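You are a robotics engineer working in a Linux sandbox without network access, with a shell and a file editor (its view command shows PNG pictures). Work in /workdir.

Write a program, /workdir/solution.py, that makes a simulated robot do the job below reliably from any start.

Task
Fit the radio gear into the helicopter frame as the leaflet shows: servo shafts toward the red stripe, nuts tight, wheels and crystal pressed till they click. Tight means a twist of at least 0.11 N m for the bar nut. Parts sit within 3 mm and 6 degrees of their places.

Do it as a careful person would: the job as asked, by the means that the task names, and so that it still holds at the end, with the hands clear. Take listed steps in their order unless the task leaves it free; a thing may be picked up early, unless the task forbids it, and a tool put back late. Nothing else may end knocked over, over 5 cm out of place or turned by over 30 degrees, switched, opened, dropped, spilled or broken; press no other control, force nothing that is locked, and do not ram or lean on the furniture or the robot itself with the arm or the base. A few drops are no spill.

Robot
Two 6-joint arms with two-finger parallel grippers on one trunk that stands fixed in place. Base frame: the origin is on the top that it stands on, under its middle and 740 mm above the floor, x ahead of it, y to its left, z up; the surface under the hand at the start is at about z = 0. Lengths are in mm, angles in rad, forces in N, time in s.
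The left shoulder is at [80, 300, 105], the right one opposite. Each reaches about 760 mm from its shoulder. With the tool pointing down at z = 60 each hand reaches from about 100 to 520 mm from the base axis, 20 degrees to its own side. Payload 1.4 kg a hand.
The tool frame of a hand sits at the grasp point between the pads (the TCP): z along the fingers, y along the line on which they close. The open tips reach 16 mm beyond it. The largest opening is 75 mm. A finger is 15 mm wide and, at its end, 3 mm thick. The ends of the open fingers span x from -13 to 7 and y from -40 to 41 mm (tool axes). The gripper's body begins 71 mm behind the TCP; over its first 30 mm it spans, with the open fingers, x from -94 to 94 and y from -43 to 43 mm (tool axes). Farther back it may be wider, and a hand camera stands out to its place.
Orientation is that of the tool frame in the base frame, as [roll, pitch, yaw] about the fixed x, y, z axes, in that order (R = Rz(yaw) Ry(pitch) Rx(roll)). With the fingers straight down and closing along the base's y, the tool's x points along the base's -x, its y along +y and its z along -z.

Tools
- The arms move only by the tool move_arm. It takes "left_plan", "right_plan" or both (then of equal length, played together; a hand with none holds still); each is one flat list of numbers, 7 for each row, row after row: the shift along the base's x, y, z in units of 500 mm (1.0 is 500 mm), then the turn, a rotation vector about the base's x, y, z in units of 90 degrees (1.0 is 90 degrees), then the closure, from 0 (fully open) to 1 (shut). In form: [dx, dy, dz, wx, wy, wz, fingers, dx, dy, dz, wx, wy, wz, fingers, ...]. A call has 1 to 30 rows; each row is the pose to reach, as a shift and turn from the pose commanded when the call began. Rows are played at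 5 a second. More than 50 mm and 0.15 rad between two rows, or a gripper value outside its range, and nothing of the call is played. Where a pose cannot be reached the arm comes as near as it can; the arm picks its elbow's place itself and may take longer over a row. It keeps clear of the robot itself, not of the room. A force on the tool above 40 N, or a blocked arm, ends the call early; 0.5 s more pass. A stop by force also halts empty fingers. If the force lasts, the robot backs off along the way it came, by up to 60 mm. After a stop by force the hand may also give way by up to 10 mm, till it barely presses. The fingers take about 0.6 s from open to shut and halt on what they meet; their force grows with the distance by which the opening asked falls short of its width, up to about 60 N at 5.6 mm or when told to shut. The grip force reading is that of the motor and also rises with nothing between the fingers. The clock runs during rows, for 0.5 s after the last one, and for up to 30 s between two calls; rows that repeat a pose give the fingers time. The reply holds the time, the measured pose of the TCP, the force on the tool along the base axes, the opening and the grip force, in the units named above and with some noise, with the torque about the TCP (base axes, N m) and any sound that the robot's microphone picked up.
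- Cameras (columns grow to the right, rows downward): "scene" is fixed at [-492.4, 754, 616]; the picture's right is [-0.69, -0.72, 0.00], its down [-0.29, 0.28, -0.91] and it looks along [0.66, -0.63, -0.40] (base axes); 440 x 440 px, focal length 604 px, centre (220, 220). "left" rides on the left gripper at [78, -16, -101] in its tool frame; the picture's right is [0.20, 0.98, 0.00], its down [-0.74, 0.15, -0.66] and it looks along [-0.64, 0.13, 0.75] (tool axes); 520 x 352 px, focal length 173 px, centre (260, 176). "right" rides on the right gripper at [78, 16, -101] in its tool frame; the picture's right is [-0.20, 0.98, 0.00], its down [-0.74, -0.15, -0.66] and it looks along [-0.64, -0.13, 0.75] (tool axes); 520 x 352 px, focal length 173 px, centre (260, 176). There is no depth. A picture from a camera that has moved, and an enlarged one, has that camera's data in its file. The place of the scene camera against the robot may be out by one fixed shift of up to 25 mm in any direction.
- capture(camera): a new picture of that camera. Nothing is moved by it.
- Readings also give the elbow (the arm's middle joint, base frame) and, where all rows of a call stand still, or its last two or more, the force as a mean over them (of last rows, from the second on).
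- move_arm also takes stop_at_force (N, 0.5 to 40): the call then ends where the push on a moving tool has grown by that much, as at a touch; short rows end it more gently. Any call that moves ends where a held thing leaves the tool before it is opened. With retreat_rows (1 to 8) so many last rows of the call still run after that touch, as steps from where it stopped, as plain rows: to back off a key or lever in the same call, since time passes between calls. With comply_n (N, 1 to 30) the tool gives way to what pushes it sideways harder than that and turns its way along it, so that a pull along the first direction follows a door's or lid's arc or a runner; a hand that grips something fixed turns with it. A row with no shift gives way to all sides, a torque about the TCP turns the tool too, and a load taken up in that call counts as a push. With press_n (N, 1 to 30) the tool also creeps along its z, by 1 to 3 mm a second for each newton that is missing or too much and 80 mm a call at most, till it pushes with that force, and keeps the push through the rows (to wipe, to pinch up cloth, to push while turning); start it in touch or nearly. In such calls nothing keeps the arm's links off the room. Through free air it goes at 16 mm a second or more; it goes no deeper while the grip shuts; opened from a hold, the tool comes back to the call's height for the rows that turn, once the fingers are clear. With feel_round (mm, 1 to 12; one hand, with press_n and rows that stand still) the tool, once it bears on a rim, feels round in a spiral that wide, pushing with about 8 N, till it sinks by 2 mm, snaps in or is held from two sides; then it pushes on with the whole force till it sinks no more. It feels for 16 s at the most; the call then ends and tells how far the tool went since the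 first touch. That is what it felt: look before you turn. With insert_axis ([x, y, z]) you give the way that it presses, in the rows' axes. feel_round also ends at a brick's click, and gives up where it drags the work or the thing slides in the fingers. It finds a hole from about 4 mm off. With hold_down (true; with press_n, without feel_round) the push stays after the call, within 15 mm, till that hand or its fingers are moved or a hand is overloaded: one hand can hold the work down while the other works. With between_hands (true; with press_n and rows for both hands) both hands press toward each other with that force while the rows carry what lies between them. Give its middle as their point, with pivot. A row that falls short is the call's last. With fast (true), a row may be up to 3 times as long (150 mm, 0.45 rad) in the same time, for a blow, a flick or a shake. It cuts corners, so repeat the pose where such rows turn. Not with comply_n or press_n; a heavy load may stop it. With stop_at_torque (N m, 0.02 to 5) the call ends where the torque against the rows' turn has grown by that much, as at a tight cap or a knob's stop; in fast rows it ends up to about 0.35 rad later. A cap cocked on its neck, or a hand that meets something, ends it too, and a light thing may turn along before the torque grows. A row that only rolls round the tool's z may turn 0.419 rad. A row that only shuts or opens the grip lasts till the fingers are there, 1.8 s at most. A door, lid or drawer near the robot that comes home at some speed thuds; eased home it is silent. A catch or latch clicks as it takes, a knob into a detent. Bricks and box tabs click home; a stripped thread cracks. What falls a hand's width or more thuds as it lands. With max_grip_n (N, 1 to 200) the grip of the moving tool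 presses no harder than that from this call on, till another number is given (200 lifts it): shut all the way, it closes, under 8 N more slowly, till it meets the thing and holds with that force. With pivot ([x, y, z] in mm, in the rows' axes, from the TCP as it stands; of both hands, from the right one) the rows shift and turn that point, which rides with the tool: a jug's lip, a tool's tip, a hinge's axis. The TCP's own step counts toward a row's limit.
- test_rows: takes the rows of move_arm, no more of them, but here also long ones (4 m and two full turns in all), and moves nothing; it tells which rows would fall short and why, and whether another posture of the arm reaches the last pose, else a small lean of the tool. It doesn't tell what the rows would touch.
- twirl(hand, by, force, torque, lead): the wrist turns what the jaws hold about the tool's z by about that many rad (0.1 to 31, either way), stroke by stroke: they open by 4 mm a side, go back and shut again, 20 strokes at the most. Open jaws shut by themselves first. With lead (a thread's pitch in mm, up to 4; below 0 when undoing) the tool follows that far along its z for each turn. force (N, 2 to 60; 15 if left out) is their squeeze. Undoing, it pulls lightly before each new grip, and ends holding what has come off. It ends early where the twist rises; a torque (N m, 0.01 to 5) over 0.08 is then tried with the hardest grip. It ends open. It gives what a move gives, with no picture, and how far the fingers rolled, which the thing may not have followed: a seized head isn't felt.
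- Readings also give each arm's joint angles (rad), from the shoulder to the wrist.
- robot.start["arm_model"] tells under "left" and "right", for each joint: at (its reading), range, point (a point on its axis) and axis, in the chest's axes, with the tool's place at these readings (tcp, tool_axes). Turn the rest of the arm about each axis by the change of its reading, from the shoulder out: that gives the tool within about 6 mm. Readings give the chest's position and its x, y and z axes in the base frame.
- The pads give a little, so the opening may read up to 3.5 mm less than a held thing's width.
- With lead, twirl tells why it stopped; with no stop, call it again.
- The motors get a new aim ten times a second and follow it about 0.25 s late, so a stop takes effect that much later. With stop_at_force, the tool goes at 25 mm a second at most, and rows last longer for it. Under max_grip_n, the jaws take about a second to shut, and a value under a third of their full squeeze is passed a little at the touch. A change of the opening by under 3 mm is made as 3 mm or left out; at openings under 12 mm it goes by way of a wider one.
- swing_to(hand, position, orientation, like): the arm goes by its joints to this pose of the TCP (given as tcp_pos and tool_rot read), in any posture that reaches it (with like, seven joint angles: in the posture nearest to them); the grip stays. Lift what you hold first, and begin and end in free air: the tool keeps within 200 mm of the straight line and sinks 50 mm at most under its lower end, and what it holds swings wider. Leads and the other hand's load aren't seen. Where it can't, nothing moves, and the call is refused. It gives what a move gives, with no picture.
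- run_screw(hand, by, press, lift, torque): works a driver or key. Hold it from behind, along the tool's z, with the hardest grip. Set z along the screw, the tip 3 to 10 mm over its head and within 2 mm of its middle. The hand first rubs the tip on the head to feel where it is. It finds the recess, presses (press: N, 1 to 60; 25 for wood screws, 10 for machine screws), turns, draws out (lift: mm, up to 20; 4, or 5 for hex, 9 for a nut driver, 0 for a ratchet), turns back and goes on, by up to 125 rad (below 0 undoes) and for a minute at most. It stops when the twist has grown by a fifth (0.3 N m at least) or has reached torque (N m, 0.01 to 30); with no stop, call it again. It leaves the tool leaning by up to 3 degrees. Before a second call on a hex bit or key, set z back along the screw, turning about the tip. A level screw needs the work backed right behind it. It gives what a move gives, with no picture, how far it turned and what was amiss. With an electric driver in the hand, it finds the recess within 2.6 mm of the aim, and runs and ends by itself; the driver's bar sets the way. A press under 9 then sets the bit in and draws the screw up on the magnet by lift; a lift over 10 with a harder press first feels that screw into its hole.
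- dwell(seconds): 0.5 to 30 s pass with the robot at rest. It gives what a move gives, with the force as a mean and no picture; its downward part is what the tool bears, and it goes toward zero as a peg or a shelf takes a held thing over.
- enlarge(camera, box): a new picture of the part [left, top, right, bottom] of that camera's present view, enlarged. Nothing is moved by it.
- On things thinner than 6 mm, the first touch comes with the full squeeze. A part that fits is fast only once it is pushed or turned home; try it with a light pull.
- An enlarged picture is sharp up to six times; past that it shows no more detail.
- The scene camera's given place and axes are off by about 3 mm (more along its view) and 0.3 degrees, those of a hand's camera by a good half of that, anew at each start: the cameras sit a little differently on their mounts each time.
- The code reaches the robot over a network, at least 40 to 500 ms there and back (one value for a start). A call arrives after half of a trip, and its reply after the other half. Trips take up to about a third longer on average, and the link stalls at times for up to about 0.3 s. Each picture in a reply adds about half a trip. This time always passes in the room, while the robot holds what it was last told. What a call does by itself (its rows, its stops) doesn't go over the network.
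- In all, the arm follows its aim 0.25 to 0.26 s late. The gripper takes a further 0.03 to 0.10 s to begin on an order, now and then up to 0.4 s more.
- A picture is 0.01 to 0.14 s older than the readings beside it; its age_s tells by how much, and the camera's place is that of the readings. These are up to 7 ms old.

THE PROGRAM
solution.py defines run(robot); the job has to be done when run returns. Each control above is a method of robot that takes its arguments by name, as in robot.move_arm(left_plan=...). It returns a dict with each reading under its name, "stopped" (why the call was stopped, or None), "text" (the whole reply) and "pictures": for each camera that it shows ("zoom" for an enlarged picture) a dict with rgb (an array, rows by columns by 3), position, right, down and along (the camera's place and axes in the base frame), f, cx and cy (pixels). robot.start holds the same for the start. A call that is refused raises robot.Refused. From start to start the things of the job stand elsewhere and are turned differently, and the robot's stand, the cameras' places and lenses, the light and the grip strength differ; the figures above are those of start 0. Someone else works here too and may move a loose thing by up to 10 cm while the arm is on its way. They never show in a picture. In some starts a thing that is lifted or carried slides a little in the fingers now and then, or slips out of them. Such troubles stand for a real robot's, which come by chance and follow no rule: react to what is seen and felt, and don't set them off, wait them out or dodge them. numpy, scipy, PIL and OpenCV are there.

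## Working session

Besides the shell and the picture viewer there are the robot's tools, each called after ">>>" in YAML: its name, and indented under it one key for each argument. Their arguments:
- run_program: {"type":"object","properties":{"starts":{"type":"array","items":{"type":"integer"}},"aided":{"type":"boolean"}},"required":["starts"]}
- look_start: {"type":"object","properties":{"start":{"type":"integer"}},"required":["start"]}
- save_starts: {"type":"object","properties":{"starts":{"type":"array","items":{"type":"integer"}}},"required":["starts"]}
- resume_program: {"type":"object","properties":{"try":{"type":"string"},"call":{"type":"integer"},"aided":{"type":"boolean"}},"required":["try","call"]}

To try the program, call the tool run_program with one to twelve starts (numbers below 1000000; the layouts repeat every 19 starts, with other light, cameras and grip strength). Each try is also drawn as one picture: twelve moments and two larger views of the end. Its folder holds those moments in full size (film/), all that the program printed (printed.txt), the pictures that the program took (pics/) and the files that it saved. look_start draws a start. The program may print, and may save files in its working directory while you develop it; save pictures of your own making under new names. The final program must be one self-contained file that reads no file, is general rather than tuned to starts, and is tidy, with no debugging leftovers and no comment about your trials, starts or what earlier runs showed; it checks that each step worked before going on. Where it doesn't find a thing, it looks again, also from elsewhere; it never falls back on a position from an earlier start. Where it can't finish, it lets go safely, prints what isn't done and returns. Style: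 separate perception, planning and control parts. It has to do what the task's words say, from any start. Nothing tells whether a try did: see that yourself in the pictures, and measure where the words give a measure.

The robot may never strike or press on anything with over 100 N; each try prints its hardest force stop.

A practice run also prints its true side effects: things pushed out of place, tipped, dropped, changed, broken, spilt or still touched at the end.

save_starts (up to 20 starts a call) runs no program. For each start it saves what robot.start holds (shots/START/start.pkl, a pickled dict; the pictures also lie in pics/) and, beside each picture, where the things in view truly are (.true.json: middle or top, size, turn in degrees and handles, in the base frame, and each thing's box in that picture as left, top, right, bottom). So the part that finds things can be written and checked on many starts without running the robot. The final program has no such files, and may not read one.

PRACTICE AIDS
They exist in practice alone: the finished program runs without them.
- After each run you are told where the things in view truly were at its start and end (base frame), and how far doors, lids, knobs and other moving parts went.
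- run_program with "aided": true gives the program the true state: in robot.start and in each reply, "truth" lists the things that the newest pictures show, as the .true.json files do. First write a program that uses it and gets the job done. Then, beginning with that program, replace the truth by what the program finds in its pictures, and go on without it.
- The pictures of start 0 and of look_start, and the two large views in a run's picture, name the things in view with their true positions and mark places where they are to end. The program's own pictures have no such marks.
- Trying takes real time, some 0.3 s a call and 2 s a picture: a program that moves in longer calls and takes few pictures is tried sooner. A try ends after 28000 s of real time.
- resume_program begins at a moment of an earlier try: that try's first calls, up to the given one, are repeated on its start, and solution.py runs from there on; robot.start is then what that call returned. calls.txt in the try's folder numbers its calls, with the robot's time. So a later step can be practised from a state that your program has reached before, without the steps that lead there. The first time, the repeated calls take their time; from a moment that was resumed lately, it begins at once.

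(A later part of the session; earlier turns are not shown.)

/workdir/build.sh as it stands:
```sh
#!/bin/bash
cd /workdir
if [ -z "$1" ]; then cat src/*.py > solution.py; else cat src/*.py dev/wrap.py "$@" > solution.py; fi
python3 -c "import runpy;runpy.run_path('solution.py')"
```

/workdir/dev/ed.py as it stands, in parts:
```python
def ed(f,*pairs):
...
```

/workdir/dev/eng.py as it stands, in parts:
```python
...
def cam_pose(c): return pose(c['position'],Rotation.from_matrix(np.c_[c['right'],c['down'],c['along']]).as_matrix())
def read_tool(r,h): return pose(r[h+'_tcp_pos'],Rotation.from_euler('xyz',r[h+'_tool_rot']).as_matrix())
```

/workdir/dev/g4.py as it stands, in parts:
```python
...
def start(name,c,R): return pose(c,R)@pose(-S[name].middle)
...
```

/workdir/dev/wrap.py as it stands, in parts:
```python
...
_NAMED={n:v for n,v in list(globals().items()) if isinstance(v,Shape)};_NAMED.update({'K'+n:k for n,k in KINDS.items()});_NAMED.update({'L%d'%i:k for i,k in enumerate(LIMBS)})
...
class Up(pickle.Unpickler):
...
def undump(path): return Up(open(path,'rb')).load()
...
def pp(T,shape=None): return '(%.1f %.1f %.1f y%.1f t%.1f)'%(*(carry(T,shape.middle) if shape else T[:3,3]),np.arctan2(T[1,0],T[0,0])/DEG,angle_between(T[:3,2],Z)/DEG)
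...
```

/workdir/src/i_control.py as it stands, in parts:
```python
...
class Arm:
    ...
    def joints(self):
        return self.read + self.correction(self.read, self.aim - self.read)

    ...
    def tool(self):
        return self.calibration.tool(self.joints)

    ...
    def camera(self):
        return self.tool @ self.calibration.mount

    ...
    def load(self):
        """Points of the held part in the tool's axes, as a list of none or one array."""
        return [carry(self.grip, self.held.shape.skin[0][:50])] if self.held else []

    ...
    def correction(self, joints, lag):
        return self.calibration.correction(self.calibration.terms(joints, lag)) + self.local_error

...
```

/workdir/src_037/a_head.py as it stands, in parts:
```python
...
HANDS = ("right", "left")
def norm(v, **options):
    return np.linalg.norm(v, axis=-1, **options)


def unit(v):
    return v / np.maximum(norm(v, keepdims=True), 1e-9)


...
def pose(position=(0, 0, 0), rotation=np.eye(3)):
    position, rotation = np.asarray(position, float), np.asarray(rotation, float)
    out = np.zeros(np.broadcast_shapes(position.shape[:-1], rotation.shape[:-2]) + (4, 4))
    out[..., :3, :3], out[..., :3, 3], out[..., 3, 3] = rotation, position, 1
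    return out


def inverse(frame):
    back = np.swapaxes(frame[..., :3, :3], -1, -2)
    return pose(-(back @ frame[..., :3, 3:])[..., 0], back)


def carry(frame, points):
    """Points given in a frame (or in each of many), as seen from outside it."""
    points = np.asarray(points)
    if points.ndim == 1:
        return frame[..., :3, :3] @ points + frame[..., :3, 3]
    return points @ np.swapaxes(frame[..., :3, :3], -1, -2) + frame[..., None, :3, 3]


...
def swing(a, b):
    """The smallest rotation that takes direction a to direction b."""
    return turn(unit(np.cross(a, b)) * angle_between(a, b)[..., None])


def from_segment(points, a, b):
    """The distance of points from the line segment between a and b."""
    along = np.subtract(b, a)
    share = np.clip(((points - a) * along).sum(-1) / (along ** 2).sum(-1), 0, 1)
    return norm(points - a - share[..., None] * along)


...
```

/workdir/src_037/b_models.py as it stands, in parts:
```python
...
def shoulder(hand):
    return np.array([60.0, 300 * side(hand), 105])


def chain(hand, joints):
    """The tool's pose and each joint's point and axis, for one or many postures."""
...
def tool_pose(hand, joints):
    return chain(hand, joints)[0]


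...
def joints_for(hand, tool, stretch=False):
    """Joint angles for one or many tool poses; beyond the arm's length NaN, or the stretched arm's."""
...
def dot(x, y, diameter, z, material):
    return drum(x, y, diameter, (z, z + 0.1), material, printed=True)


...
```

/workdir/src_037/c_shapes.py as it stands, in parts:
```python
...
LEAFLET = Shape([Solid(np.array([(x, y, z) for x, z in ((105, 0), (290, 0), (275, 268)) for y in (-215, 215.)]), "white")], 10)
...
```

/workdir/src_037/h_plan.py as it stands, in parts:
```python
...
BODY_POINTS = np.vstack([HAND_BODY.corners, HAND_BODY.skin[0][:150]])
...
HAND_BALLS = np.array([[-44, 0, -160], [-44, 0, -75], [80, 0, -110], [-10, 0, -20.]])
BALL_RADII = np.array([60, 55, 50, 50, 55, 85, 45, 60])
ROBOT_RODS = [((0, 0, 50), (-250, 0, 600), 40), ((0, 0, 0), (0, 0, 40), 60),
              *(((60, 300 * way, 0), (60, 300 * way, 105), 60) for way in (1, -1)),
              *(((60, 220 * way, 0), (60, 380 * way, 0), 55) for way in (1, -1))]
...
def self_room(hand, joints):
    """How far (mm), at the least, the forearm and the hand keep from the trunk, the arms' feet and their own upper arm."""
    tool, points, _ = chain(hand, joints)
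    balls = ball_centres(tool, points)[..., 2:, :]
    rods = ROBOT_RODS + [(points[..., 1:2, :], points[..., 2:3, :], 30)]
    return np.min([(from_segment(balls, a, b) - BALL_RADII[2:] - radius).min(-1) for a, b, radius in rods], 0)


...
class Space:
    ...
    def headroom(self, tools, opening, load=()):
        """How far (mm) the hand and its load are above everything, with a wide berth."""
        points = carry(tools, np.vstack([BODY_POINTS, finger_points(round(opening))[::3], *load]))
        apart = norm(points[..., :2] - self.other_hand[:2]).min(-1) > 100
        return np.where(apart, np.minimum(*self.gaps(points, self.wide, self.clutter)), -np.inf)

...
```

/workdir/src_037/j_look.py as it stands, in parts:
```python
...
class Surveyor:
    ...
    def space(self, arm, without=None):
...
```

```bash
cd /workdir/dev; cat eng.py; cat > z1.py <<'E'
exec(open('eng.py').read())
S=undump(sorted(glob.glob('../runs/036_start280/d/*state*'))[0])
c=S.arms['left'].calibration
qs=[]
for f in ('0104_loc_servo','0110_loc_wheel'):
    v=undump('../runs/036_start280/d/%s.pkl'%f)[0][0]
    for h in HANDS:
        c=S.arms[h].calibration
        q=c.joints(v.camera@inverse(c.mount));print(f,h,q, np.isfinite(q).all() and self_room(h,q), np.isfinite(q).all() and tool_pose(h,q)[:3,3])
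E
python3 z1.py; cd ..; ./lg2 034:254 276 284; grep -l "would meet" runs/03[46]*/log.txt | wc -l;  grep -h "would meet" runs/03[46]*/log.txt | cut -c1-220
```

```text
import glob
for f in sorted(glob.glob('/workdir/src/*.py')): exec(compile(open(f).read(),f,'exec'))
exec(open("/workdir/dev/wrap.py").read())
from ds import load,tile,plot
import pickle,time,sys
np.set_printoptions(precision=2,suppress=True,linewidth=180)
def draw(view,bodies,others=(),im=None,col=(0,255,0),k=1):
    im=cv2.resize(view.rgb,None,fx=k,fy=k,interpolation=cv2.INTER_CUBIC) if im is None else im
    for b in bodies:
        e=outline(b,view,[o for o in list(others)+list(bodies) if o is not b]);u=view.project(carry(b.pose,e.points))[0]
        for p,a,c in zip(u,e.inner,e.outer): cv2.circle(im,np.rint(((p+.5)*k-.5)*16).astype(int),14,col if a!=c else (255,0,255),-1,cv2.LINE_AA,4)
    return im
def cam_pose(c): return pose(c['position'],Rotation.from_matrix(np.c_[c['right'],c['down'],c['along']]).as_matrix())
def read_tool(r,h): return pose(r[h+'_tcp_pos'],Rotation.from_euler('xyz',r[h+'_tool_rot']).as_matrix())
0104_loc_servo right [ 1.03 -0.17  2.01  0.93  0.67  2.96] 84.88390176363669 [320.7  -56.57 180.64]
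0104_loc_servo left [-1.26  0.34  1.49  0.93 -0.67  1.35] 88.15997674172581 [317.17 -56.   178.34]
0110_loc_wheel right [ 1.42   nan   nan   nan  0.4  -2.25] False False
0110_loc_wheel left [-1.31 -0.45  2.05  0.87 -0.15  1.65] 83.53424671543738 [204.12  28.71 216.34]
276 track servo 1 (-107.3 -221.4 42.2 y119.8 t1.0) 0.75 108 moved 1.62
276 grip servo w 19.3 [-1.3 0.3 -0.2 -0.5 0.1 0.1]
279 track servo 1 (-0.1 -119.7 67.5 y-0.2 t0.9) 0.68 89 moved 0.52
279 grip servo w 19.3 [ 0.1 0.1 0.1 -0.5 0.2 0.3]
280 > move_arm the left forearm leant on something, up to 5 N
283 track servo 2 (-0.4 -120.3 67.8 y0.3 t0.5) 0.74 174 moved 0.9
3
[1083 2000s c205]   > move_arm right hand out of reach, approached as far as the arm can: row 10 (row 10: the arm would meet the robot's body; short by 4.0 mm and 0.122 rad)
[86 117s c19]   > move_arm left hand out of reach, approached as far as the arm can: row 5 (row 5: the arm would meet the robot's body; short by 16.0 mm and 0.07 rad)
[105 175s c43]   > move_arm left hand out of reach, approached as far as the arm can: row 8 (row 8: the arm would meet the robot's body; short by 23.0 mm and 0.087 rad) | the left forearm leant on something, up to 6 N
```

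```bash
cd /workdir; cat > solution.py <<'E'
def run(robot):
    r = robot.start
    print(r["text"][:1500])
E
```

```text
(no output)
```

>>> resume_program:
  try: "036_start280"
  call: 105

```text
start 280: the program ran to its end; ended at 175 s after 0 calls; force stops 0; side effects: none; picture: runs/038_start280/film.png
truly, at the start (base frame, mm): servo middle [460.0, -132.0, 34.0], turned -90.0 degrees; servo middle [496.0, -206.0, 34.0], turned -122.0 degrees; servo middle [370.0, -132.0, 34.0], turned -90.0 degrees; servo middle [343.0, -189.0, 34.0], turned 168.0 degrees; clamp bar middle [305.0, 63.0, 20.0], turned -90.0 degrees; clamp bar middle [189.0, 140.0, 17.0], turned -4.0 degrees; flight battery middle [223.0, 337.0, 27.0], turned -100.0 degrees; silver gyro middle [460.0, 278.0, 29.0], turned -90.0 degrees; red receiver middle [334.0, 285.0, 23.0], turned 10.0 degrees; bar nut middle [322.0, 165.0, 18.0], turned 169.0 degrees; bar nut middle [161.0, 41.0, 6.0], turned -6.0 degrees; servo wheel middle [300.0, -112.0, 17.0], turned -90.0 degrees; servo wheel middle [300.0, -167.0, 17.0], turned -90.0 degrees; servo wheel middle [166.0, -171.0, 5.0], turned 18.0 degrees; servo wheel middle [118.0, -121.0, 5.0], turned 16.0 degrees; receiver crystal middle [497.0, 259.0, 15.0], turned -100.0 degrees
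truly, at the end (base frame, mm): servo middle [460.0, -132.0, 34.0], turned -90.0 degrees; servo middle [496.0, -206.0, 34.0], turned -122.0 degrees; servo middle [370.0, -132.0, 34.0], turned -90.0 degrees; servo middle [343.0, -189.0, 34.0], turned 168.0 degrees; clamp bar middle [305.0, 63.0, 20.0], turned -90.0 degrees; clamp bar middle [189.0, 140.0, 17.0], turned -4.0 degrees; flight battery middle [223.0, 337.0, 27.0], turned -100.0 degrees; silver gyro middle [460.0, 278.0, 29.0], turned -90.0 degrees; red receiver middle [334.0, 285.0, 23.0], turned 10.0 degrees; bar nut middle [322.0, 165.0, 18.0], turned 169.0 degrees; bar nut middle [161.0, 41.0, 6.0], turned -6.0 degrees; servo wheel middle [300.0, -112.0, 17.0], turned -90.0 degrees; servo wheel middle [300.0, -167.0, 17.0], turned -90.0 degrees; servo wheel middle [166.0, -171.0, 5.0], turned 18.0 degrees; servo wheel middle [118.0, -121.0, 5.0], turned 16.0 degrees; receiver crystal middle [497.0, 259.0, 15.0], turned -100.0 degrees
time_s: 174.7
left_tcp_pos: [159.3, 62.8, 171.7]
left_tool_rot: [2.922, -0.718, 0.194]
left_wrist_force: [1.5, -2.7, 0.8]
left_moment: [-0.06, 0.09, 0.01]
left_width: 75.0
left_finger_force: 0.0
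left_joint angles: [1.765, -0.127, 0.0, 2.049, 1.276, 2.314, -1.244]
left_elbow: [62.8, 313.0, 367.0]
left hand out of reach, approached as far as the arm can: row 8 (row 8: the arm would meet the robot's body; short by 23.0 mm and 0.087 rad)
right_tcp_pos: [248.5, -397.8, 222.2]
right_tool_rot: [-3.121, 0.607, 2.712]
right_wrist_force: [-0.2, -0.5, -0.1]
right_moment: [-0.02, -0.06, 0.0]
right_width: 75.0
right_finger_force: 0.1
right_joint angles: [-0.475, -0.536, 0.0, 1.885, 1.183, 1.566, -0.037]
right_elbow: [-42.1, -248.1, 332.1]
left joints allow a turn about the tool's z of: [0.698, -3.665]
the left forearm leant on something, up to 6 N
chest position: [-0.0, 0.0, 105.1]
chest axes: [[1.0, 0.0, 0.0], [0.0, 1.0, 0.0], [0.0, 0.0, 1.0]]
```

>>> resume_program:
  try: "034_start254"
  call: 280

```text
start 254: the program ran to its end; ended at 480 s after 0 calls; force stops 0; side effects: radio servo0 is still touched; radio leaflet is still touched; picture: runs/039_start254/film.png
truly, at the start (base frame, mm): servo middle [414.0, -148.0, 34.0], turned 77.0 degrees; servo middle [460.0, -192.0, 34.0], turned -90.0 degrees; servo middle [342.0, -137.0, 34.0], turned 10.0 degrees; servo middle [370.0, -192.0, 34.0], turned -90.0 degrees; clamp bar middle [341.0, 63.0, 20.0], turned -94.0 degrees; clamp bar middle [199.0, 257.0, 15.0], turned 83.0 degrees; flight battery middle [280.0, 244.0, 27.0], turned -91.0 degrees; silver gyro middle [460.0, 278.0, 29.0], turned -90.0 degrees; red receiver middle [375.0, 268.0, 23.0], turned -90.0 degrees; bar nut middle [305.0, -57.0, 18.0], turned -90.0 degrees; bar nut middle [216.0, 19.0, 18.0], turned 25.0 degrees; servo wheel middle [312.0, -209.0, 17.0], turned 37.0 degrees; servo wheel middle [297.0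, -95.0, 17.0], turned -111.0 degrees; servo wheel middle [204.0, -90.0, 10.0], turned 89.0 degrees; servo wheel middle [121.0, -72.0, 5.0], turned -3.0 degrees; receiver crystal middle [340.0, 210.0, 15.0], turned 98.0 degrees
truly, at the end (base frame, mm): servo middle [429.0, -52.0, 89.0], turned -90.0 degrees; servo middle [430.0, 29.0, 48.0], turned -90.0 degrees; servo middle [430.0, 69.0, 48.0], turned -90.0 degrees; servo middle [430.0, -12.0, 48.0], turned -90.0 degrees; clamp bar middle [341.0, 63.0, 20.0], turned -93.0 degrees; clamp bar middle [199.0, 257.0, 15.0], turned 83.0 degrees; flight battery middle [280.0, 244.0, 27.0], turned -91.0 degrees; silver gyro middle [460.0, 278.0, 29.0], turned -90.0 degrees; red receiver middle [375.0, 268.0, 23.0], turned -90.0 degrees; bar nut middle [305.0, -57.0, 18.0], turned -90.0 degrees; bar nut middle [216.0, 19.0, 18.0], turned 25.0 degrees; servo wheel middle [312.0, -209.0, 17.0], turned 37.0 degrees; servo wheel middle [297.0, -95.0, 17.0], turned -111.0 degrees; servo wheel middle [204.0, -90.0, 10.0], turned 90.0 degrees; servo wheel middle [121.0, -72.0, 5.0], turned -3.0 degrees; receiver crystal middle [340.0, 210.0, 15.0], turned 98.0 degrees
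time_s: 479.9
left_tcp_pos: [506.4, 119.4, 129.0]
left_tool_rot: [2.531, -0.953, -1.021]
left_wrist_force: [-3.2, -0.4, 0.9]
left_moment: [0.06, -0.07, -0.01]
left_width: 74.7
left_finger_force: 0.0
left_joint angles: [0.031, 0.878, 0.0, 1.051, 1.447, 0.51, 1.693]
left_elbow: [283.2, 292.8, 273.9]
right_tcp_pos: [423.8, -52.8, 111.9]
right_tool_rot: [3.1, 0.328, 3.114]
right_wrist_force: [0.9, 0.3, 0.2]
right_moment: [0.0, -0.01, -0.03]
right_width: 19.3
right_finger_force: 27.7
right_joint angles: [0.6, 0.529, 0.0, 1.199, 1.121, 1.728, 0.599]
right_elbow: [186.0, -213.0, 333.0]
left joints allow a turn about the tool's z of: [0.524, -0.349]
the left forearm leant on something, up to 5 N
chest position: [0.1, -0.1, 105.1]
chest axes: [[1.0, 0.0, 0.0], [0.0, 1.0, 0.0], [0.0, 0.0, 1.0]]
```

```bash
cd /workdir; ./build.sh; ls runs/039_start254/film runs/038_start280/film; python3 -c "
from PIL import Image
a=Image.open('runs/038_start280/film.png');b=Image.open('runs/039_start254/film.png');print(a.size,b.size)"
```

```text
runs/038_start280/film:
00_0s.png
01_11s.png
02_28s.png
03_45s.png
04_61s.png
05_79s.png
06_96s.png
07_112s.png
08_126s.png
09_141s.png
10_159s.png
11_175s.png

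runs/039_start254/film:
00_0s.png
01_18s.png
02_42s.png
03_71s.png
04_92s.png
05_116s.png
06_167s.png
07_202s.png
08_267s.png
09_318s.png
10_405s.png
11_480s.png
(1280, 1000) (1280, 1000)
```

View /workdir/runs/039_start254/film.png

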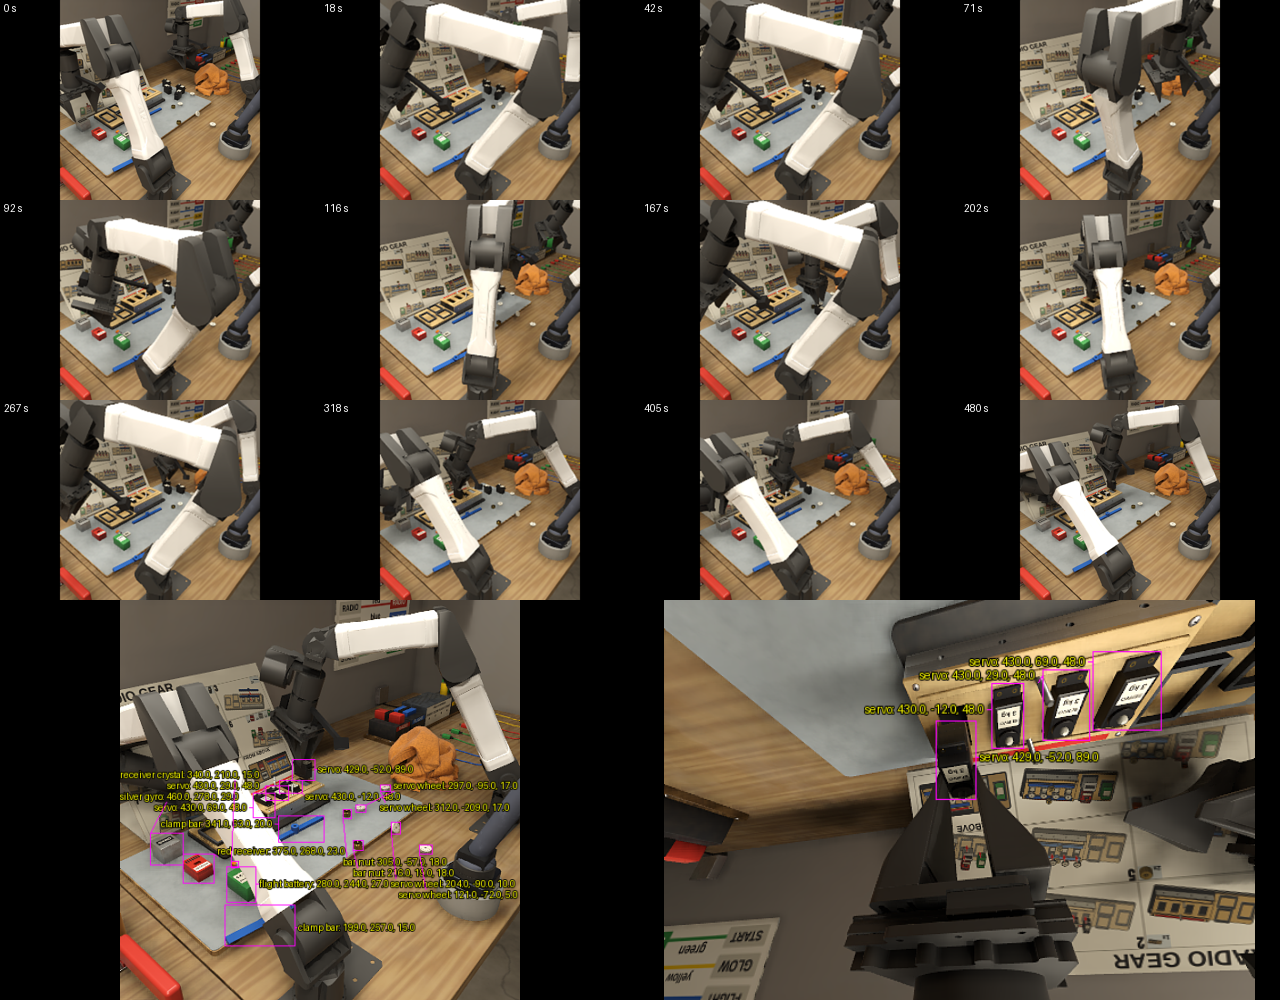

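```bash
cd /workdir; grep -n -i "leaflet" src/*.py; sed -n 1,84p src/c_shapes.py; cat src/g_scene.py
```

```text
src/c_shapes.py:63:LEAFLET = Shape([Solid(np.array([(x, y, z) for x, z in ((105, 0), (290, 0), (275, 268)) for y in (-215, 215.)]), "white")], 10)
src/c_zparts.py:73:# In the leaflet's order.  The crystal's place is in the receiver.
src/g_scene.py:8:        self.fixtures = [Body(shape, np.eye(4)) for shape in (FRAME, GROUND, HOLDER, LEAFLET)]
src/l_job.py:2:# The job: the leaflet's steps
# ======================================================================================
# Models: the hand, the helicopter frame and the parts
# ======================================================================================

# Sections through a finger: z, the x of its two edges, the y of its inner face and of its back.
FINGER = np.array([[14.4, 5.8, -6.1, -0.12, 2.86], [-12.3, 5.7, -30, 0.75, 7.64], [-56, 6, -66, 3.5, 25.7]])


@lru_cache(8)
def hand_shape(opening):
    """The hand as its own camera sees it."""
    rings = [np.array([(front, inner, z), (front, back, z), (rear, inner, z), (rear, inner + 2, z)])
             + opening / 2 * Y for z, front, rear, inner, back in FINGER]
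    fingers = [Solid(np.vstack(rings[k:k + 2]) * [1, way, 1], "black") for way in (1, -1) for k in (0, 1)]
    palm = block((-100, 9), max(opening + 60, 100), (-150, -52), "black", traced=False)
    return Shape(fingers + [palm], 1.5)


HAND_BODY = Shape([block((-98, 8), 88, (-92, -53), "black"), drum(-44, 0, 66, (-215, -90), "black"),
                   block((-44, 97), 56, (-128, -97), "black")])
LIMBS = [Shape([drum(0, 0, width, (-45, length + 45), "black")]) for width, length in ((100, 264), (110, 252), (80, 74))]
ARM_FOOT = Shape([drum(0, 0, 110, (-105, 30), "black"), block(90, 210, (-105, -95), "black")])
TRUNK = Shape([drum(0, 0, 120, (0, 45), "black"),
               Solid(drum(20, 0, 80, (40, 600), "black").corners @ [X, Y, Z - 0.45 * X], "black")])


def arm_bodies(hand, joints):
    points = chain(hand, joints)[1]
    return [Body(ARM_FOOT, pose(points[0]))] + [Body(limb, pose(a, swing(Z, b - a)))
                                                for limb, a, b in zip(LIMBS, points[1:], points[2:])]


# The world's axes are those of the helicopter frame: x toward the red stripe, z up from the table.
DECK, TRAY, RIM, STUD_TOP = 52.0, 26.1, 33.9, 78.0
SLOTS = [(0, y) for y in (0, -40, -80, -120)]
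STUDS = [(27.5, -60), (-27.5, -60)]
POCKETS = {"receiver": (29, 64, 47.5, 33.5), "gyro": (-29, 64, 41.5, 41.5), "battery": (0, 122, 57.5, 30.5)}
MAT = ((-219, 79), (-290, 290))


def frame_shape():
    sheet = (DECK - 0.1, DECK)
    cuts = [-144.8] + [y + way * 10.5 for _, y in SLOTS[::-1] for way in (-1, 1)] + [25]
    solids = [block(124, 300, (MAT_TOP, 19), "black", traced=False),
              block(88, (-144, 24), (19, DECK - 3), "black", traced=False),
              block(115.6, (26.2, 145.9), (23, TRAY), "ply")]
    solids += [block(41, cuts[k:k + 2], sheet, "ply") for k in range(0, len(cuts), 2)]
    solids += [drum(x, y, 5, (DECK, STUD_TOP), "silver", 1.2) for x, y in STUDS]
    for way in (-1, 1):
        solids += [block((way * 20.5, way * 44.9), (-144.8, 25), sheet, "ply"),
                   block((way * 30, way * 34), (-136, 16), (DECK, DECK + 2.5), "ply", traced=False)]
        for x, y, length, width in POCKETS.values():
            a, b, wall = length / 2, width / 2, 4
            solids += [block((x + way * a, x + way * (a + wall)), (y - b - wall, y + b + wall), (TRAY, RIM), "black"),
                       block((x - a, x + a), (y + way * b, y + way * (b + wall)), (TRAY, RIM), "black")]
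    return Shape(solids + [label((37, 44), (-130, 10), DECK, "red")], 4)


FRAME = frame_shape()
GROUND = Shape([block(*MAT, (MAT_TOP - 1, MAT_TOP), "mat"), block(*MAT, (0, MAT_TOP - 1), "wood"),
                block(3000, 3000, (-10, -0.5), "wood", traced=False)])
HOLDER = Shape([block((-129, -111), (118, 142), (MAT_TOP, 20), "white", 1)])
LEAFLET = Shape([Solid(np.array([(x, y, z) for x, z in ((105, 0), (290, 0), (275, 268)) for y in (-215, 215.)]), "white")], 10)

SHAFT = 9.1
WHEEL_DOTS = carry(pose(rotation=turn(np.arange(12)[:, None] * np.pi / 6 * Z)), [8.8, 0, 9])
SERVO = Shape([block(40, 20, (0, 36), "black", 1), block(54.3, 18.2, (26, 28.5), "black", 0.4),
               drum(SHAFT, 0, 15.5, (36, 38.5), "black"), drum(SHAFT, 0, 5.8, (38.5, 44), "white", 2.8),
               label((-17.9, -1.5), 15.4, 36, "white")])
BAR = Shape([block(12, 152, (0, 7), "blue", 0.5), drum(0, 0, 16, (0, 16), "blue", 0.5),
             dot(0, 0, 6.4, 16, "black")])
NUT = Shape([drum(0, 0, 17.7, (0, 11.2), "brass", 0.7), dot(0, 0, 6.8, 11.2, "black")], 1.2)
WHEEL = Shape([drum(0, 0, 23, (4, 9), "white", 0.3), drum(0, 0, 11, (0, 4), "white"), dot(0, 0, 4.6, 9, "silver")]
              + [dot(x, y, 1.4, z, "black") for x, y, z in WHEEL_DOTS], 1.2)
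RECEIVER = Shape([block(46, 32, (0, 22), "red", 1.2), label((-19.3, -8.3), 27.8, 22, "white"),
                  label(6.7, 12.7, 22, "black")]
                 + [label((11, 19), (y - 1.35, y + 1.35), 22, "black") for y in range(-12, 13, 4)])
GYRO = Shape([block(40, 40, (0, 34), "silver", 2), label(13.9, 29.8, 34, "black")])
BATTERY = Shape([block(56, 29, (0, 29), "green", 2), label(24.2, 22.2, 29, "white")])
CRYSTAL = Shape([can(6, 12, 1.5, (0, 12), "silver"), block(6, 12, (12, 21), "orange", 0.6)], 1, mirror="silver")
# What is printed on a top, each line with the x of its middle, its height and its width, and whether it is light or dark.
LETTERING = {GYRO: ([("GYRO", -0.2, 6.6, 24.6)], 1), BATTERY: ([("4.8 V", 4.4, 5.4, 17.6), ("600 mAh", -6.2, 3.4, 18.4)], -1)}


class Scene:
    """What is known of the bench: the fixtures, the parts, and how high anything else may be."""
    LEVELS = np.array([5, 14, 25, 40, 55, 70, 90, 110, 130])
    PITCH = 5

    def __init__(self, robot_bodies):
        self.parts = []
        self.fixtures = [Body(shape, np.eye(4)) for shape in (FRAME, GROUND, HOLDER, LEAFLET)]
        self.ground = Relief(self.fixtures + robot_bodies)
        cells = np.stack(np.mgrid[:Relief.SIZE[0]:self.PITCH, :Relief.SIZE[1]:self.PITCH], -1)
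        self.grid = np.dstack([cells + Relief.CORNER + self.PITCH // 2, np.zeros(cells.shape[:2])])
        self.unseen = np.where(self.ground.under(self.grid) > 0, 0, self.LEVELS[-1]).astype(np.float32)

    def others(self, part=None):
        return [known for known in self.parts if known is not part]

    def bodies(self, without=None):
        return self.fixtures + self.others(without)

    def relief(self, without=None):
        return Relief(self.others(without), self.ground)

    def finder(self, views, without=None):
        return Finder(views, self.bodies(without), self.relief(without))

    def of_kind(self, kind):
        return [part for part in self.parts if part.kind is kind]

    def fitted(self):
        return [part for part in self.parts if part.seat]

    def missing(self):
        return [kind for kind in KINDS.values() if sum(not part.out_of_reach for part in self.of_kind(kind)) < kind.count]

    def carve(self, evidence):
        """Lower the height of the unknown wherever a view sees through it or a known part lies."""
        self.unseen[Relief(self.parts).under(self.grid) > 0] = 0
        for level in self.LEVELS[:-1]:
            clear = evidence.explains(self.grid + level * Z) & (self.unseen > level)
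            self.unseen[clear] = level if level > self.LEVELS[0] else 0

    def clutter(self):
        """Heights of things that are neither fixtures nor parts, on the grid of a relief."""
        solid = cv2.morphologyEx(self.unseen, cv2.MORPH_OPEN, np.ones((5, 5)))
        return cv2.resize(solid, Relief.SIZE[::-1], interpolation=cv2.INTER_NEAREST)
```

```bash
cd /workdir/dev; grep -n "^def chain" -B22 -A22 ../src/b_models.py; cat > z2.py <<'E'
exec(open('eng.py').read())
S=undump(sorted(glob.glob('../runs/034_start254/d/*state*'))[3])
a=S.arms['left'];c=a.calibration
T=pose([506.4,119.4,129.0],Rotation.from_euler('xyz',[2.531,-0.953,-1.021]).as_matrix())
q=joints_for('left',T,stretch=True);q=q+a.correction(q,np.zeros(6));tool=c.tool(q)
print(q,tool)
P=carry(c.base,chain('left',q)[1]);print(P);print('in tool',carry(inverse(tool),P))
n=unit(np.array([-268,0,170.]))
print('dist of joints to leaflet',(P-[105,0,0])@n,'body',((carry(tool,BODY_POINTS)-[105,0,0])@n).min())
print(S.space(a).headroom(tool,75))
E
python3 z2.py
```

```text
1-# ======================================================================================
2-# Models: the arm
3-# ======================================================================================
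4-
5-LINKS = np.array([[0, 0, 0], [20, 0, 0], [0, 0, 264], [-60, 0, 245], [0, 0, 74], [0, 0, 0.]])
6-JOINT_AXES = np.array([Z, Y, Y, Y, X, Z])
7-WRIST_TO_TOOL = np.array([44, 0, 166.3])
8-JOINT_LOW = np.array([-2.58, -1.535, 0.035, -1.535, -1.535, -2.059])
9-JOINT_HIGH = np.array([2.58, 2.059, 3.054, 1.535, 1.535, 2.059])
10-SHOULDER_JOINT = np.eye(6)[1]
11-FULL_OPENING = 75.0
12-DOWN = np.diag([-1.0, 1, -1])
13-PAD = np.array([0, 0, 11.0])
14-TIP = np.array([1.0, 0, 16])
15-
16-
17-def shoulder(hand):
18-    return np.array([60.0, 300 * side(hand), 105])
19-
20-
21:def chain(hand, joints):
22-    """The tool's pose and each joint's point and axis, for one or many postures."""
23-    joints = np.asarray(joints, float)
24-    place, axes = shoulder(hand), np.broadcast_to(np.eye(3), joints.shape[:-1] + (3, 3))
25-    turns = turn(joints[..., None] * JOINT_AXES)
26-    points, directions = [], []
27-    for j in range(6):
28-        place = place + axes @ LINKS[j]
29-        axes = axes @ turns[..., j, :, :]
30-        points.append(place)
31-        directions.append(axes @ JOINT_AXES[j])
32-    return pose(place + axes @ WRIST_TO_TOOL, axes), np.stack(points, -2), np.stack(directions, -2)
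33-
34-
35-def tool_pose(hand, joints):
36-    return chain(hand, joints)[0]
37-
38-
39-def jacobian(hand, joints, point):
40-    """Shift of a point that rides with the tool, and the tool's turn, for each joint."""
41-    _, points, axes = chain(hand, joints)
42-    return np.vstack([np.cross(axes, point - points).T, axes.T])
43-
[-0.03  0.88  1.08  1.44  1.04 -1.69] [[  0.3   -0.94  -0.16  77.6 ]
 [ -0.52  -0.02  -0.85  47.  ]
 [  0.8    0.34  -0.49 123.93]
 [  0.     0.     0.     1.  ]]
[[-362.8   229.69  105.71]
 [-342.82  228.92  105.89]
 [-141.37  220.41  276.31]
 [ 108.45  210.95  242.74]
 [  90.37  211.97  170.98]
 [  90.37  211.97  170.98]]
in tool [[-242.38  403.5   -78.12]
 [-235.8   384.79  -80.68]
 [ -34.16  253.46 -189.28]
 [  19.39    7.4  -203.76]
 [ -44.     -0.   -166.3 ]
 [ -44.     -0.   -166.3 ]]
dist of joints to leaflet [451.66 434.88 356.05 127.11 103.94 103.94] body 36.62738770531724
47.07123720405042
```

```bash
cd /workdir/dev; cat > z3.py <<'E'
exec(open('eng.py').read())
import json
ims=[]
for run in ('034_start254','036_start280','036_start277'):
    S=undump(sorted(glob.glob(f'../runs/{run}/d/*state*'))[0])
    B=S.arms['left'].calibration.base
    c=json.load(open(f'../runs/{run}/pics/000_scene.json'));print(c.keys(),pp(B))
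    fs=[f'../runs/{run}/pics/000_scene.png']+(['../runs/039_start254/film/11_480s.png'] if '254' in run else [])
    for f in fs:
        im=cv2.imread(f);k=1.4*440/im.shape[0];im=cv2.resize(im,None,fx=k,fy=k)
        P=np.array([(105,-215,0),(105,215,0),(275,215,268),(275,-215,268.)])
        L=carry(inverse(B@cam_pose(c)),P);u=(L[:,:2]/L[:,2:]*c['f']+220)*1.4
        cv2.polylines(im,[u.astype(int)],True,(0,255,0),1);ims.append(im[:616,:616])
cv2.imwrite('../pics/a.png',np.vstack([np.hstack(ims[:2]),np.hstack(ims[2:])]))
E
python3 z3.py
```

```text
dict_keys(['position', 'right', 'down', 'along', 'f', 'cx', 'cy', 'age_s']) (-423.5 -69.5 -1.1 y-0.3 t0.6)
dict_keys(['position', 'right', 'down', 'along', 'f', 'cx', 'cy', 'age_s']) (-432.2 -66.5 0.4 y0.2 t0.6)
dict_keys(['position', 'right', 'down', 'along', 'f', 'cx', 'cy', 'age_s']) (-421.5 -116.4 -1.1 y0.1 t0.4)
```

View /workdir/pics/a.png

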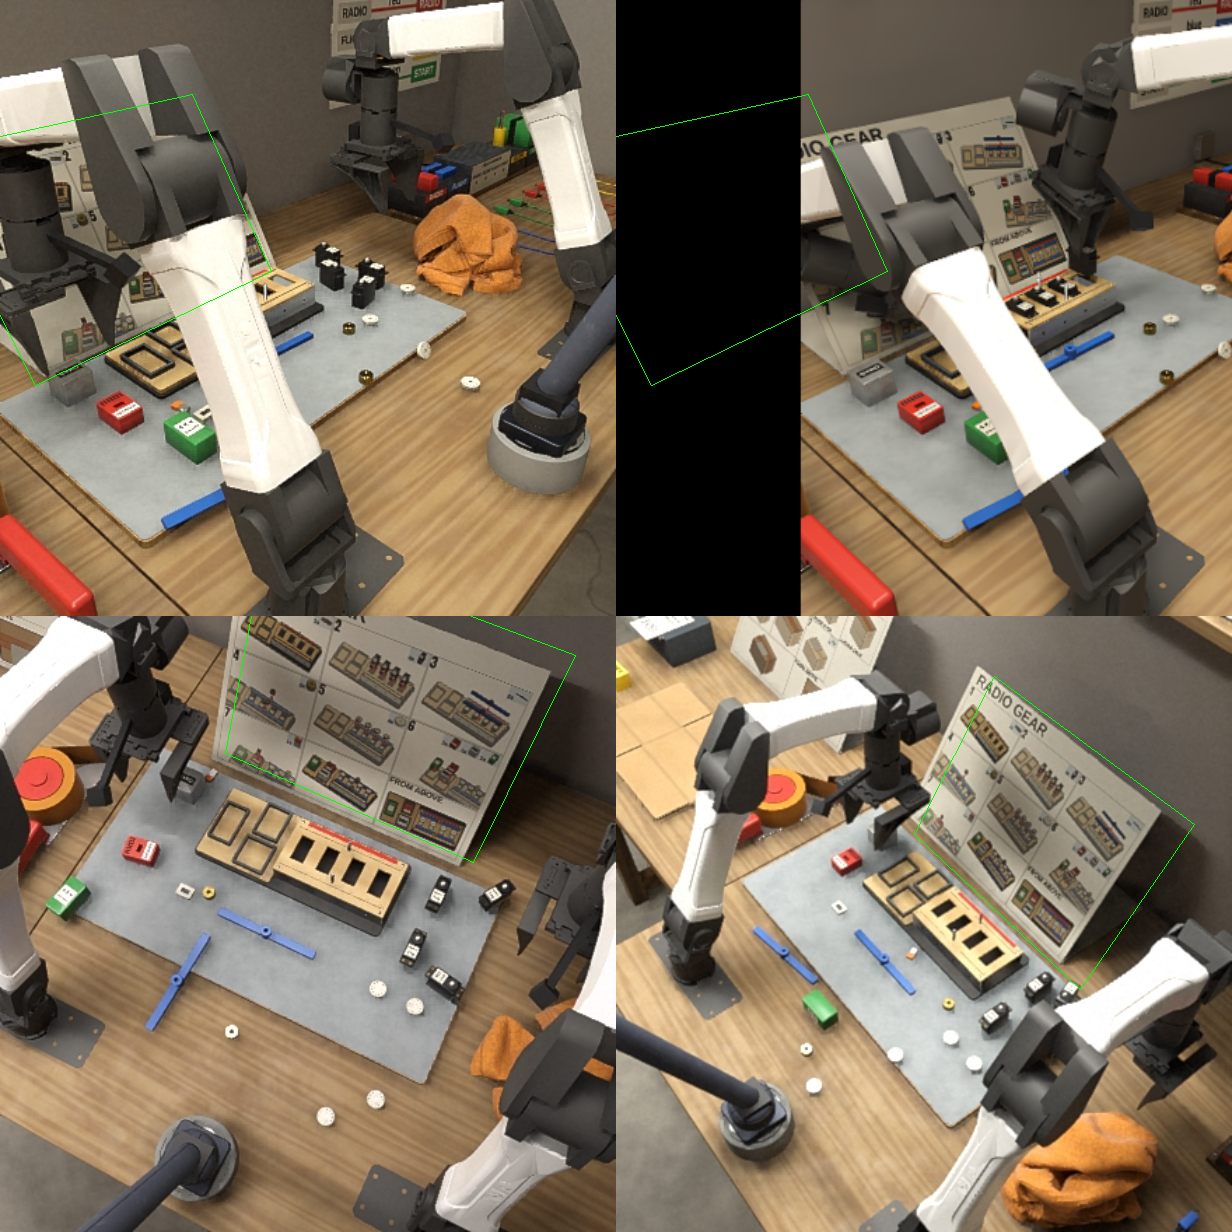

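```bash
cd /workdir/dev; cat > z4.py <<'E'
exec(open('eng.py').read())
ims=[]
for f in sorted(glob.glob('../shots/*/start.pkl'))[:19]:
    r=pickle.load(open(f,'rb'));c=r['pictures']['scene']
    for h in HANDS:
        q=joints_for(h,read_tool(r,h));T,P,A=chain(h,q)
        def pr(p):
            L=carry(inverse(cam_pose(c)),np.atleast_2d(p));return (L[:,:2]/L[:,2:]*c['f']+220)*3
        u=pr(P[4]-30*A[4])[0].astype(int)
        if (u<150).any() or (u>1170).any() or abs(np.dot(c['along'],A[4]))>0.68: continue
        im=cv2.resize((255*(np.asarray(c['rgb'])[...,::-1]/255.)**0.6).astype(np.uint8),None,fx=3,fy=3,interpolation=cv2.INTER_CUBIC)
        ring=np.array([[np.cos(a),np.sin(a),0] for a in np.linspace(0,6.28,30)])*30
        for d in (40,100): cv2.polylines(im,[pr(P[4]-d*A[4]+ring@swing(Z,A[4]).T).astype(int)],True,(0,255,0),1)
        for d in (0,60): cv2.polylines(im,[pr(P[4]+d*A[5]+ring@swing(Z,A[5]).T).astype(int)],True,(0,0,255),1)
        ims.append(im[u[1]-150:u[1]+150,u[0]-150:u[0]+150])
print(len(ims));ims=(ims*8)[:8]
cv2.imwrite('../pics/a.png',np.vstack([np.hstack(ims[:4]),np.hstack(ims[4:])]))
T=pose([159.3,62.8,171.7],Rotation.from_euler('xyz',[2.922,-0.718,0.194]).as_matrix());q=joints_for('left',T);T,P,A=chain('left',q)
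print(q,P,P[4]-100*A[4],from_segment(P[4]-100*A[4],*ROBOT_RODS[0][:2]),self_room('left',q))
E
python3 z4.py
```

```text
21
[-1.77 -0.13  2.05  1.28 -0.74  1.24] [[ 60.   300.   105.  ]
 [ 56.14 280.38 105.  ]
 [ 62.61 313.25 366.87]
 [ 14.22  67.28 338.87]
 [ 15.03  71.37 264.99]
 [ 15.03  71.37 264.99]] [ -4.25 -26.59 259.36] 86.93575403916564 20.1865211807129
```

View /workdir/pics/a.png

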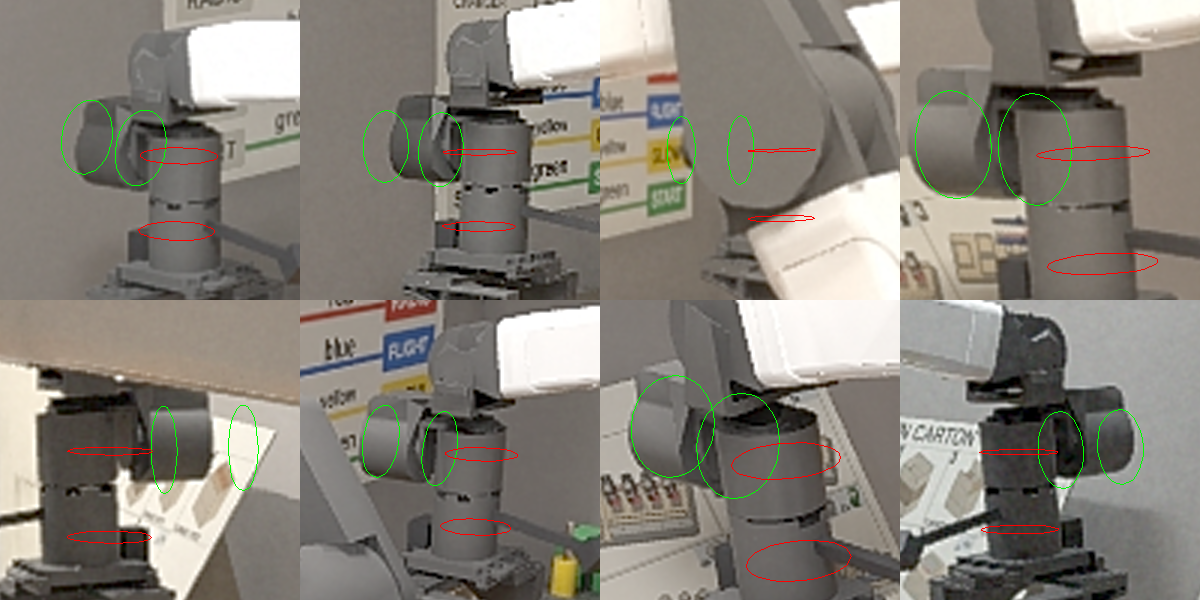

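```bash
cd /workdir; grep -n "^class Solid" -A22 src/b_models.py; grep -n "self_room\|strain(\|BALL_RADII\|ball_centres\|arm_balls" src/*.py; cat dev/ed.py
```

```text
105:class Solid:
106-    """A convex piece of a shape: its corners, material and the radius of its edges."""
107-    corners: np.ndarray
108-    material: str
109-    rounding: float = 0.0
110-    radius: float = 0.0
111-    printed: bool = False
112-    traced: bool = True
113-
114-    @cached_property
115-    def planes(self):
116-        planes = ConvexHull(self.corners).equations
117-        return planes[np.unique(planes.round(4) + 0.0, axis=0, return_index=True)[1]]
118-
119-    def edges(self, spacing):
120-        """Rows of point, tangent, the normals of the two faces, and rounding radius."""
121-        rows = []
122-        if self.radius:
123-            middle = self.corners.mean(0) * [1, 1, 0]
124-            low, high = self.corners[:, 2].min(), self.corners[:, 2].max()
125-            count = max(4, int(2 * np.pi * self.radius / spacing))
126-            for a in np.arange(count) * 2 * np.pi / count:
127-                out = np.array([np.cos(a), np.sin(a), 0])
src/h_plan.py:23:BALL_RADII = np.array([60, 55, 50, 50, 55, 85, 45, 60])
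src/h_plan.py:29:def ball_centres(tool, points):
src/h_plan.py:34:def self_room(hand, joints):
src/h_plan.py:37:    balls = ball_centres(tool, points)[..., 2:, :]
src/h_plan.py:39:    return np.min([(from_segment(balls, a, b) - BALL_RADII[2:] - radius).min(-1) for a, b, radius in rods], 0)
src/h_plan.py:42:def strain(calibration, joints, least_room=-50):
src/h_plan.py:49:        clear = self_room(calibration.hand, joints[fine])
src/h_plan.py:54:def arm_balls(calibration, joints):
src/h_plan.py:55:    return carry(calibration.base, ball_centres(*chain(calibration.hand, joints)[:2]))
src/h_plan.py:60:    return (norm(balls[..., None, :] - others) - BALL_RADII[:, None] - BALL_RADII).min((-1, -2))
src/h_plan.py:107:    room = np.minimum(space.headroom(calibration.tool(choices), opening, load), self_room(calibration.hand, choices) + berth)
src/h_plan.py:126:        strains = strain(calibration, joints)
src/h_plan.py:157:        return np.min([room_between(arm_balls(calibration, joints), balls) for balls in other_balls], 0)
src/h_zgrasp.py:131:                cost[fine] += strain(calibration, joints, **limits) + finesse * np.fmax((1.35 - joints[:, 2]) / 0.4, 0) ** 2
src/h_zgrasp.py:268:            fine &= (strain(calibrations[hand], joints) < 0.3) & (joints[:, 2] > 0.8)
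src/k_handle.py:28:        if self_room(arm.hand, postures).min() > 5:
src/k_handle.py:149:                            arm_balls(arm.calibration, postures[np.isfinite(postures).all(1)]), bodies)
def ed(f,*pairs):
    p='/workdir/'+(f if '/' in f else 'src/'+f+'.py');s=open(p).read()
    for pr in pairs:
        if len(pr)==2:
            assert s.count(pr[0])==1,(f,s.count(pr[0]),pr[0]);s=s.replace(*pr)
        else:
            a=s.index(pr[0]);b=s.index(pr[1],a+1) if pr[1] else len(s);s=s[:a]+pr[2]+s[b:]
    open(p,'w').write(s)
```

```bash
cd /workdir/dev; python3 - <<'E'
from ed import ed
ed('h_plan',
("# Balls that cover the forearm and the hand, and rods (two ends and a radius) that cover the fixed robot.\n",
 "# Balls that cover the forearm, the hand and, last, the motor that sticks out from the wrist.\n"),
("BALL_RADII = np.array([60, 55, 50, 50, 55, 85, 45, 60])\n","BALL_RADII = np.array([60, 55, 50, 50, 55, 85, 45, 60, 42])\n# Rods (two ends and a radius) that cover the fixed robot.\n"),
("def ball_centres(","def self_room",'''def ball_centres(tool, points, axes):
    forearm = np.linspace(points[..., 2, :], points[..., 3, :], 4, axis=-2)
    return np.concatenate([forearm, carry(tool, HAND_BALLS), (points - 66 * axes)[..., 4:5, :]], -2)


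def arm_balls(calibration, joints):
    return carry(calibration.base, ball_centres(*chain(calibration.hand, joints)))


def leaflet_room(calibration, joints):
    """How far (mm), at the least, the wrist's motor keeps from the leaflet."""
    planes = LEAFLET.solids[0].planes
    return (arm_balls(calibration, joints)[..., -1, :] @ planes[:, :3].T + planes[:, 3]).max(-1) - BALL_RADII[-1]


'''),
("    tool, points, _ = chain(hand, joints)\n    balls = ball_centres(tool, points)[","    tool, points, axes = chain(hand, joints)\n    balls = ball_centres(tool, points, axes)["),
("def arm_balls(calibration, joints):\n    return carry(calibration.base, ball_centres(*chain(calibration.hand, joints)[:2]))\n\n\n",""),
('or near the robot itself; infinite beyond."""','the robot itself or the leaflet; infinite beyond."""'),
("        cost[fine] += np.where(clear > least_room, np.maximum","        free = (clear > least_room) & (leaflet_room(calibration, joints[fine]) > 25)\n        cost[fine] += np.where(free, np.maximum"),
("    room = np.minimum(space.headroom(calibration.tool(choices), opening, load), self_room(calibration.hand, choices) + berth)\n",
 "    room = np.min([space.headroom(calibration.tool(choices), opening, load), leaflet_room(calibration, choices),\n                   self_room(calibration.hand, choices) + berth], 0)\n"))
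E
cat > z5.py <<'E'
exec(open('eng.py').read())
Up.persistent_load=lambda s,p:_NAMED[p[1]] if p[0]=='n' else None
out=[]
for run in sorted(glob.glob('../runs/036*'))+['../runs/034_start254']:
    S=undump(sorted(glob.glob(run+'/d/*state*'))[1])
    for f in sorted(glob.glob(run+'/d/*sight_*')+glob.glob(run+'/d/*loc_*')):
        for v in undump(f)[0]:
            if len(v.blockers)<2: continue
            h=min(HANDS,key=lambda h:norm(carry(S.arms[h].calibration.base,shoulder(h))-v.blockers[1].pose[:3,3]));c=S.arms[h].calibration
            q=c.joints(v.camera@inverse(c.mount))
            if np.isfinite(q).all():
                T,P,A=chain(h,q);m=ball_centres(T,P,A)[-1]
                out.append((float(leaflet_room(c,q)),float(min(from_segment(m,a,b)-42-r for a,b,r in ROBOT_RODS)),float(arm_balls(c,q)[-1,2]),h,f[8:]))
print(len(out))
for k in range(3):
    print(np.percentile([o[k] for o in out],[0,.5,1,2,5,20]))
    for o in sorted(out,key=lambda o:o[k])[:24:3]: print('  ',np.round(o[:3]),o[3:])
E
python3 z5.py
```

```text
3960
[ -7.26  14.43  30.44  44.77  70.61 120.75]
   [ -7. 412. 139.] ('left', '036_start288/d/0252_sight_servo.pkl')
   [ -7. 411. 139.] ('left', '036_start288/d/0265_sight_servo.pkl')
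   [  1. 417. 155.] ('left', '034_start254/d/0287_sight_servo.pkl')
   [  1. 417. 156.] ('left', '034_start254/d/0292_sight_servo.pkl')
   [  2. 417. 158.] ('left', '034_start254/d/0310_sight_servo.pkl')
   [ 13. 421. 177.] ('left', '036_start274/d/0341_sight_servo.pkl')
   [ 14. 420. 178.] ('left', '036_start274/d/0355_sight_servo.pkl')
   [ 15. 421. 179.] ('left', '036_start274/d/0370_sight_servo.pkl')
[ 22.99  75.86  99.53 127.54 151.66 253.7 ]
   [594.  23. 293.] ('left', '036_start279/d/0956_loc_wheel.pkl')
   [374.  56. 137.] ('left', '036_start274/d/1264_loc_crystal.pkl')
   [377.  65. 147.] ('left', '036_start274/d/1258_sight_crystal.pkl')
   [378.  72. 145.] ('right', '036_start287/d/0262_loc_servo.pkl')
   [370.  74. 150.] ('left', '036_start274/d/1286_loc_crystal.pkl')
   [460.  74. 256.] ('right', '036_start283/d/0974_sight_wheel.pkl')
   [460.  76. 257.] ('right', '036_start283/d/0982_sight_wheel.pkl')
   [374.  76. 154.] ('left', '036_start292/d/1293_loc_crystal.pkl')
[112.69 132.26 138.27 143.41 166.71 224.06]
   [ 87. 385. 113.] ('right', '036_start287/d/0113_sight_servo.pkl')
   [ 87. 386. 116.] ('right', '036_start287/d/0126_sight_servo.pkl')
   [ 87. 387. 117.] ('right', '036_start287/d/0140_sight_servo.pkl')
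   [ 87. 387. 117.] ('right', '036_start287/d/0156_sight_servo.pkl')
   [224. 352. 124.] ('right', '036_start283/d/0239_sight_servo.pkl')
   [224. 353. 125.] ('right', '036_start283/d/0251_sight_servo.pkl')
   [188. 337. 132.] ('right', '036_start283/d/0320_sight_servo.pkl')
   [189. 337. 133.] ('right', '036_start283/d/0329_sight_servo.pkl')
```

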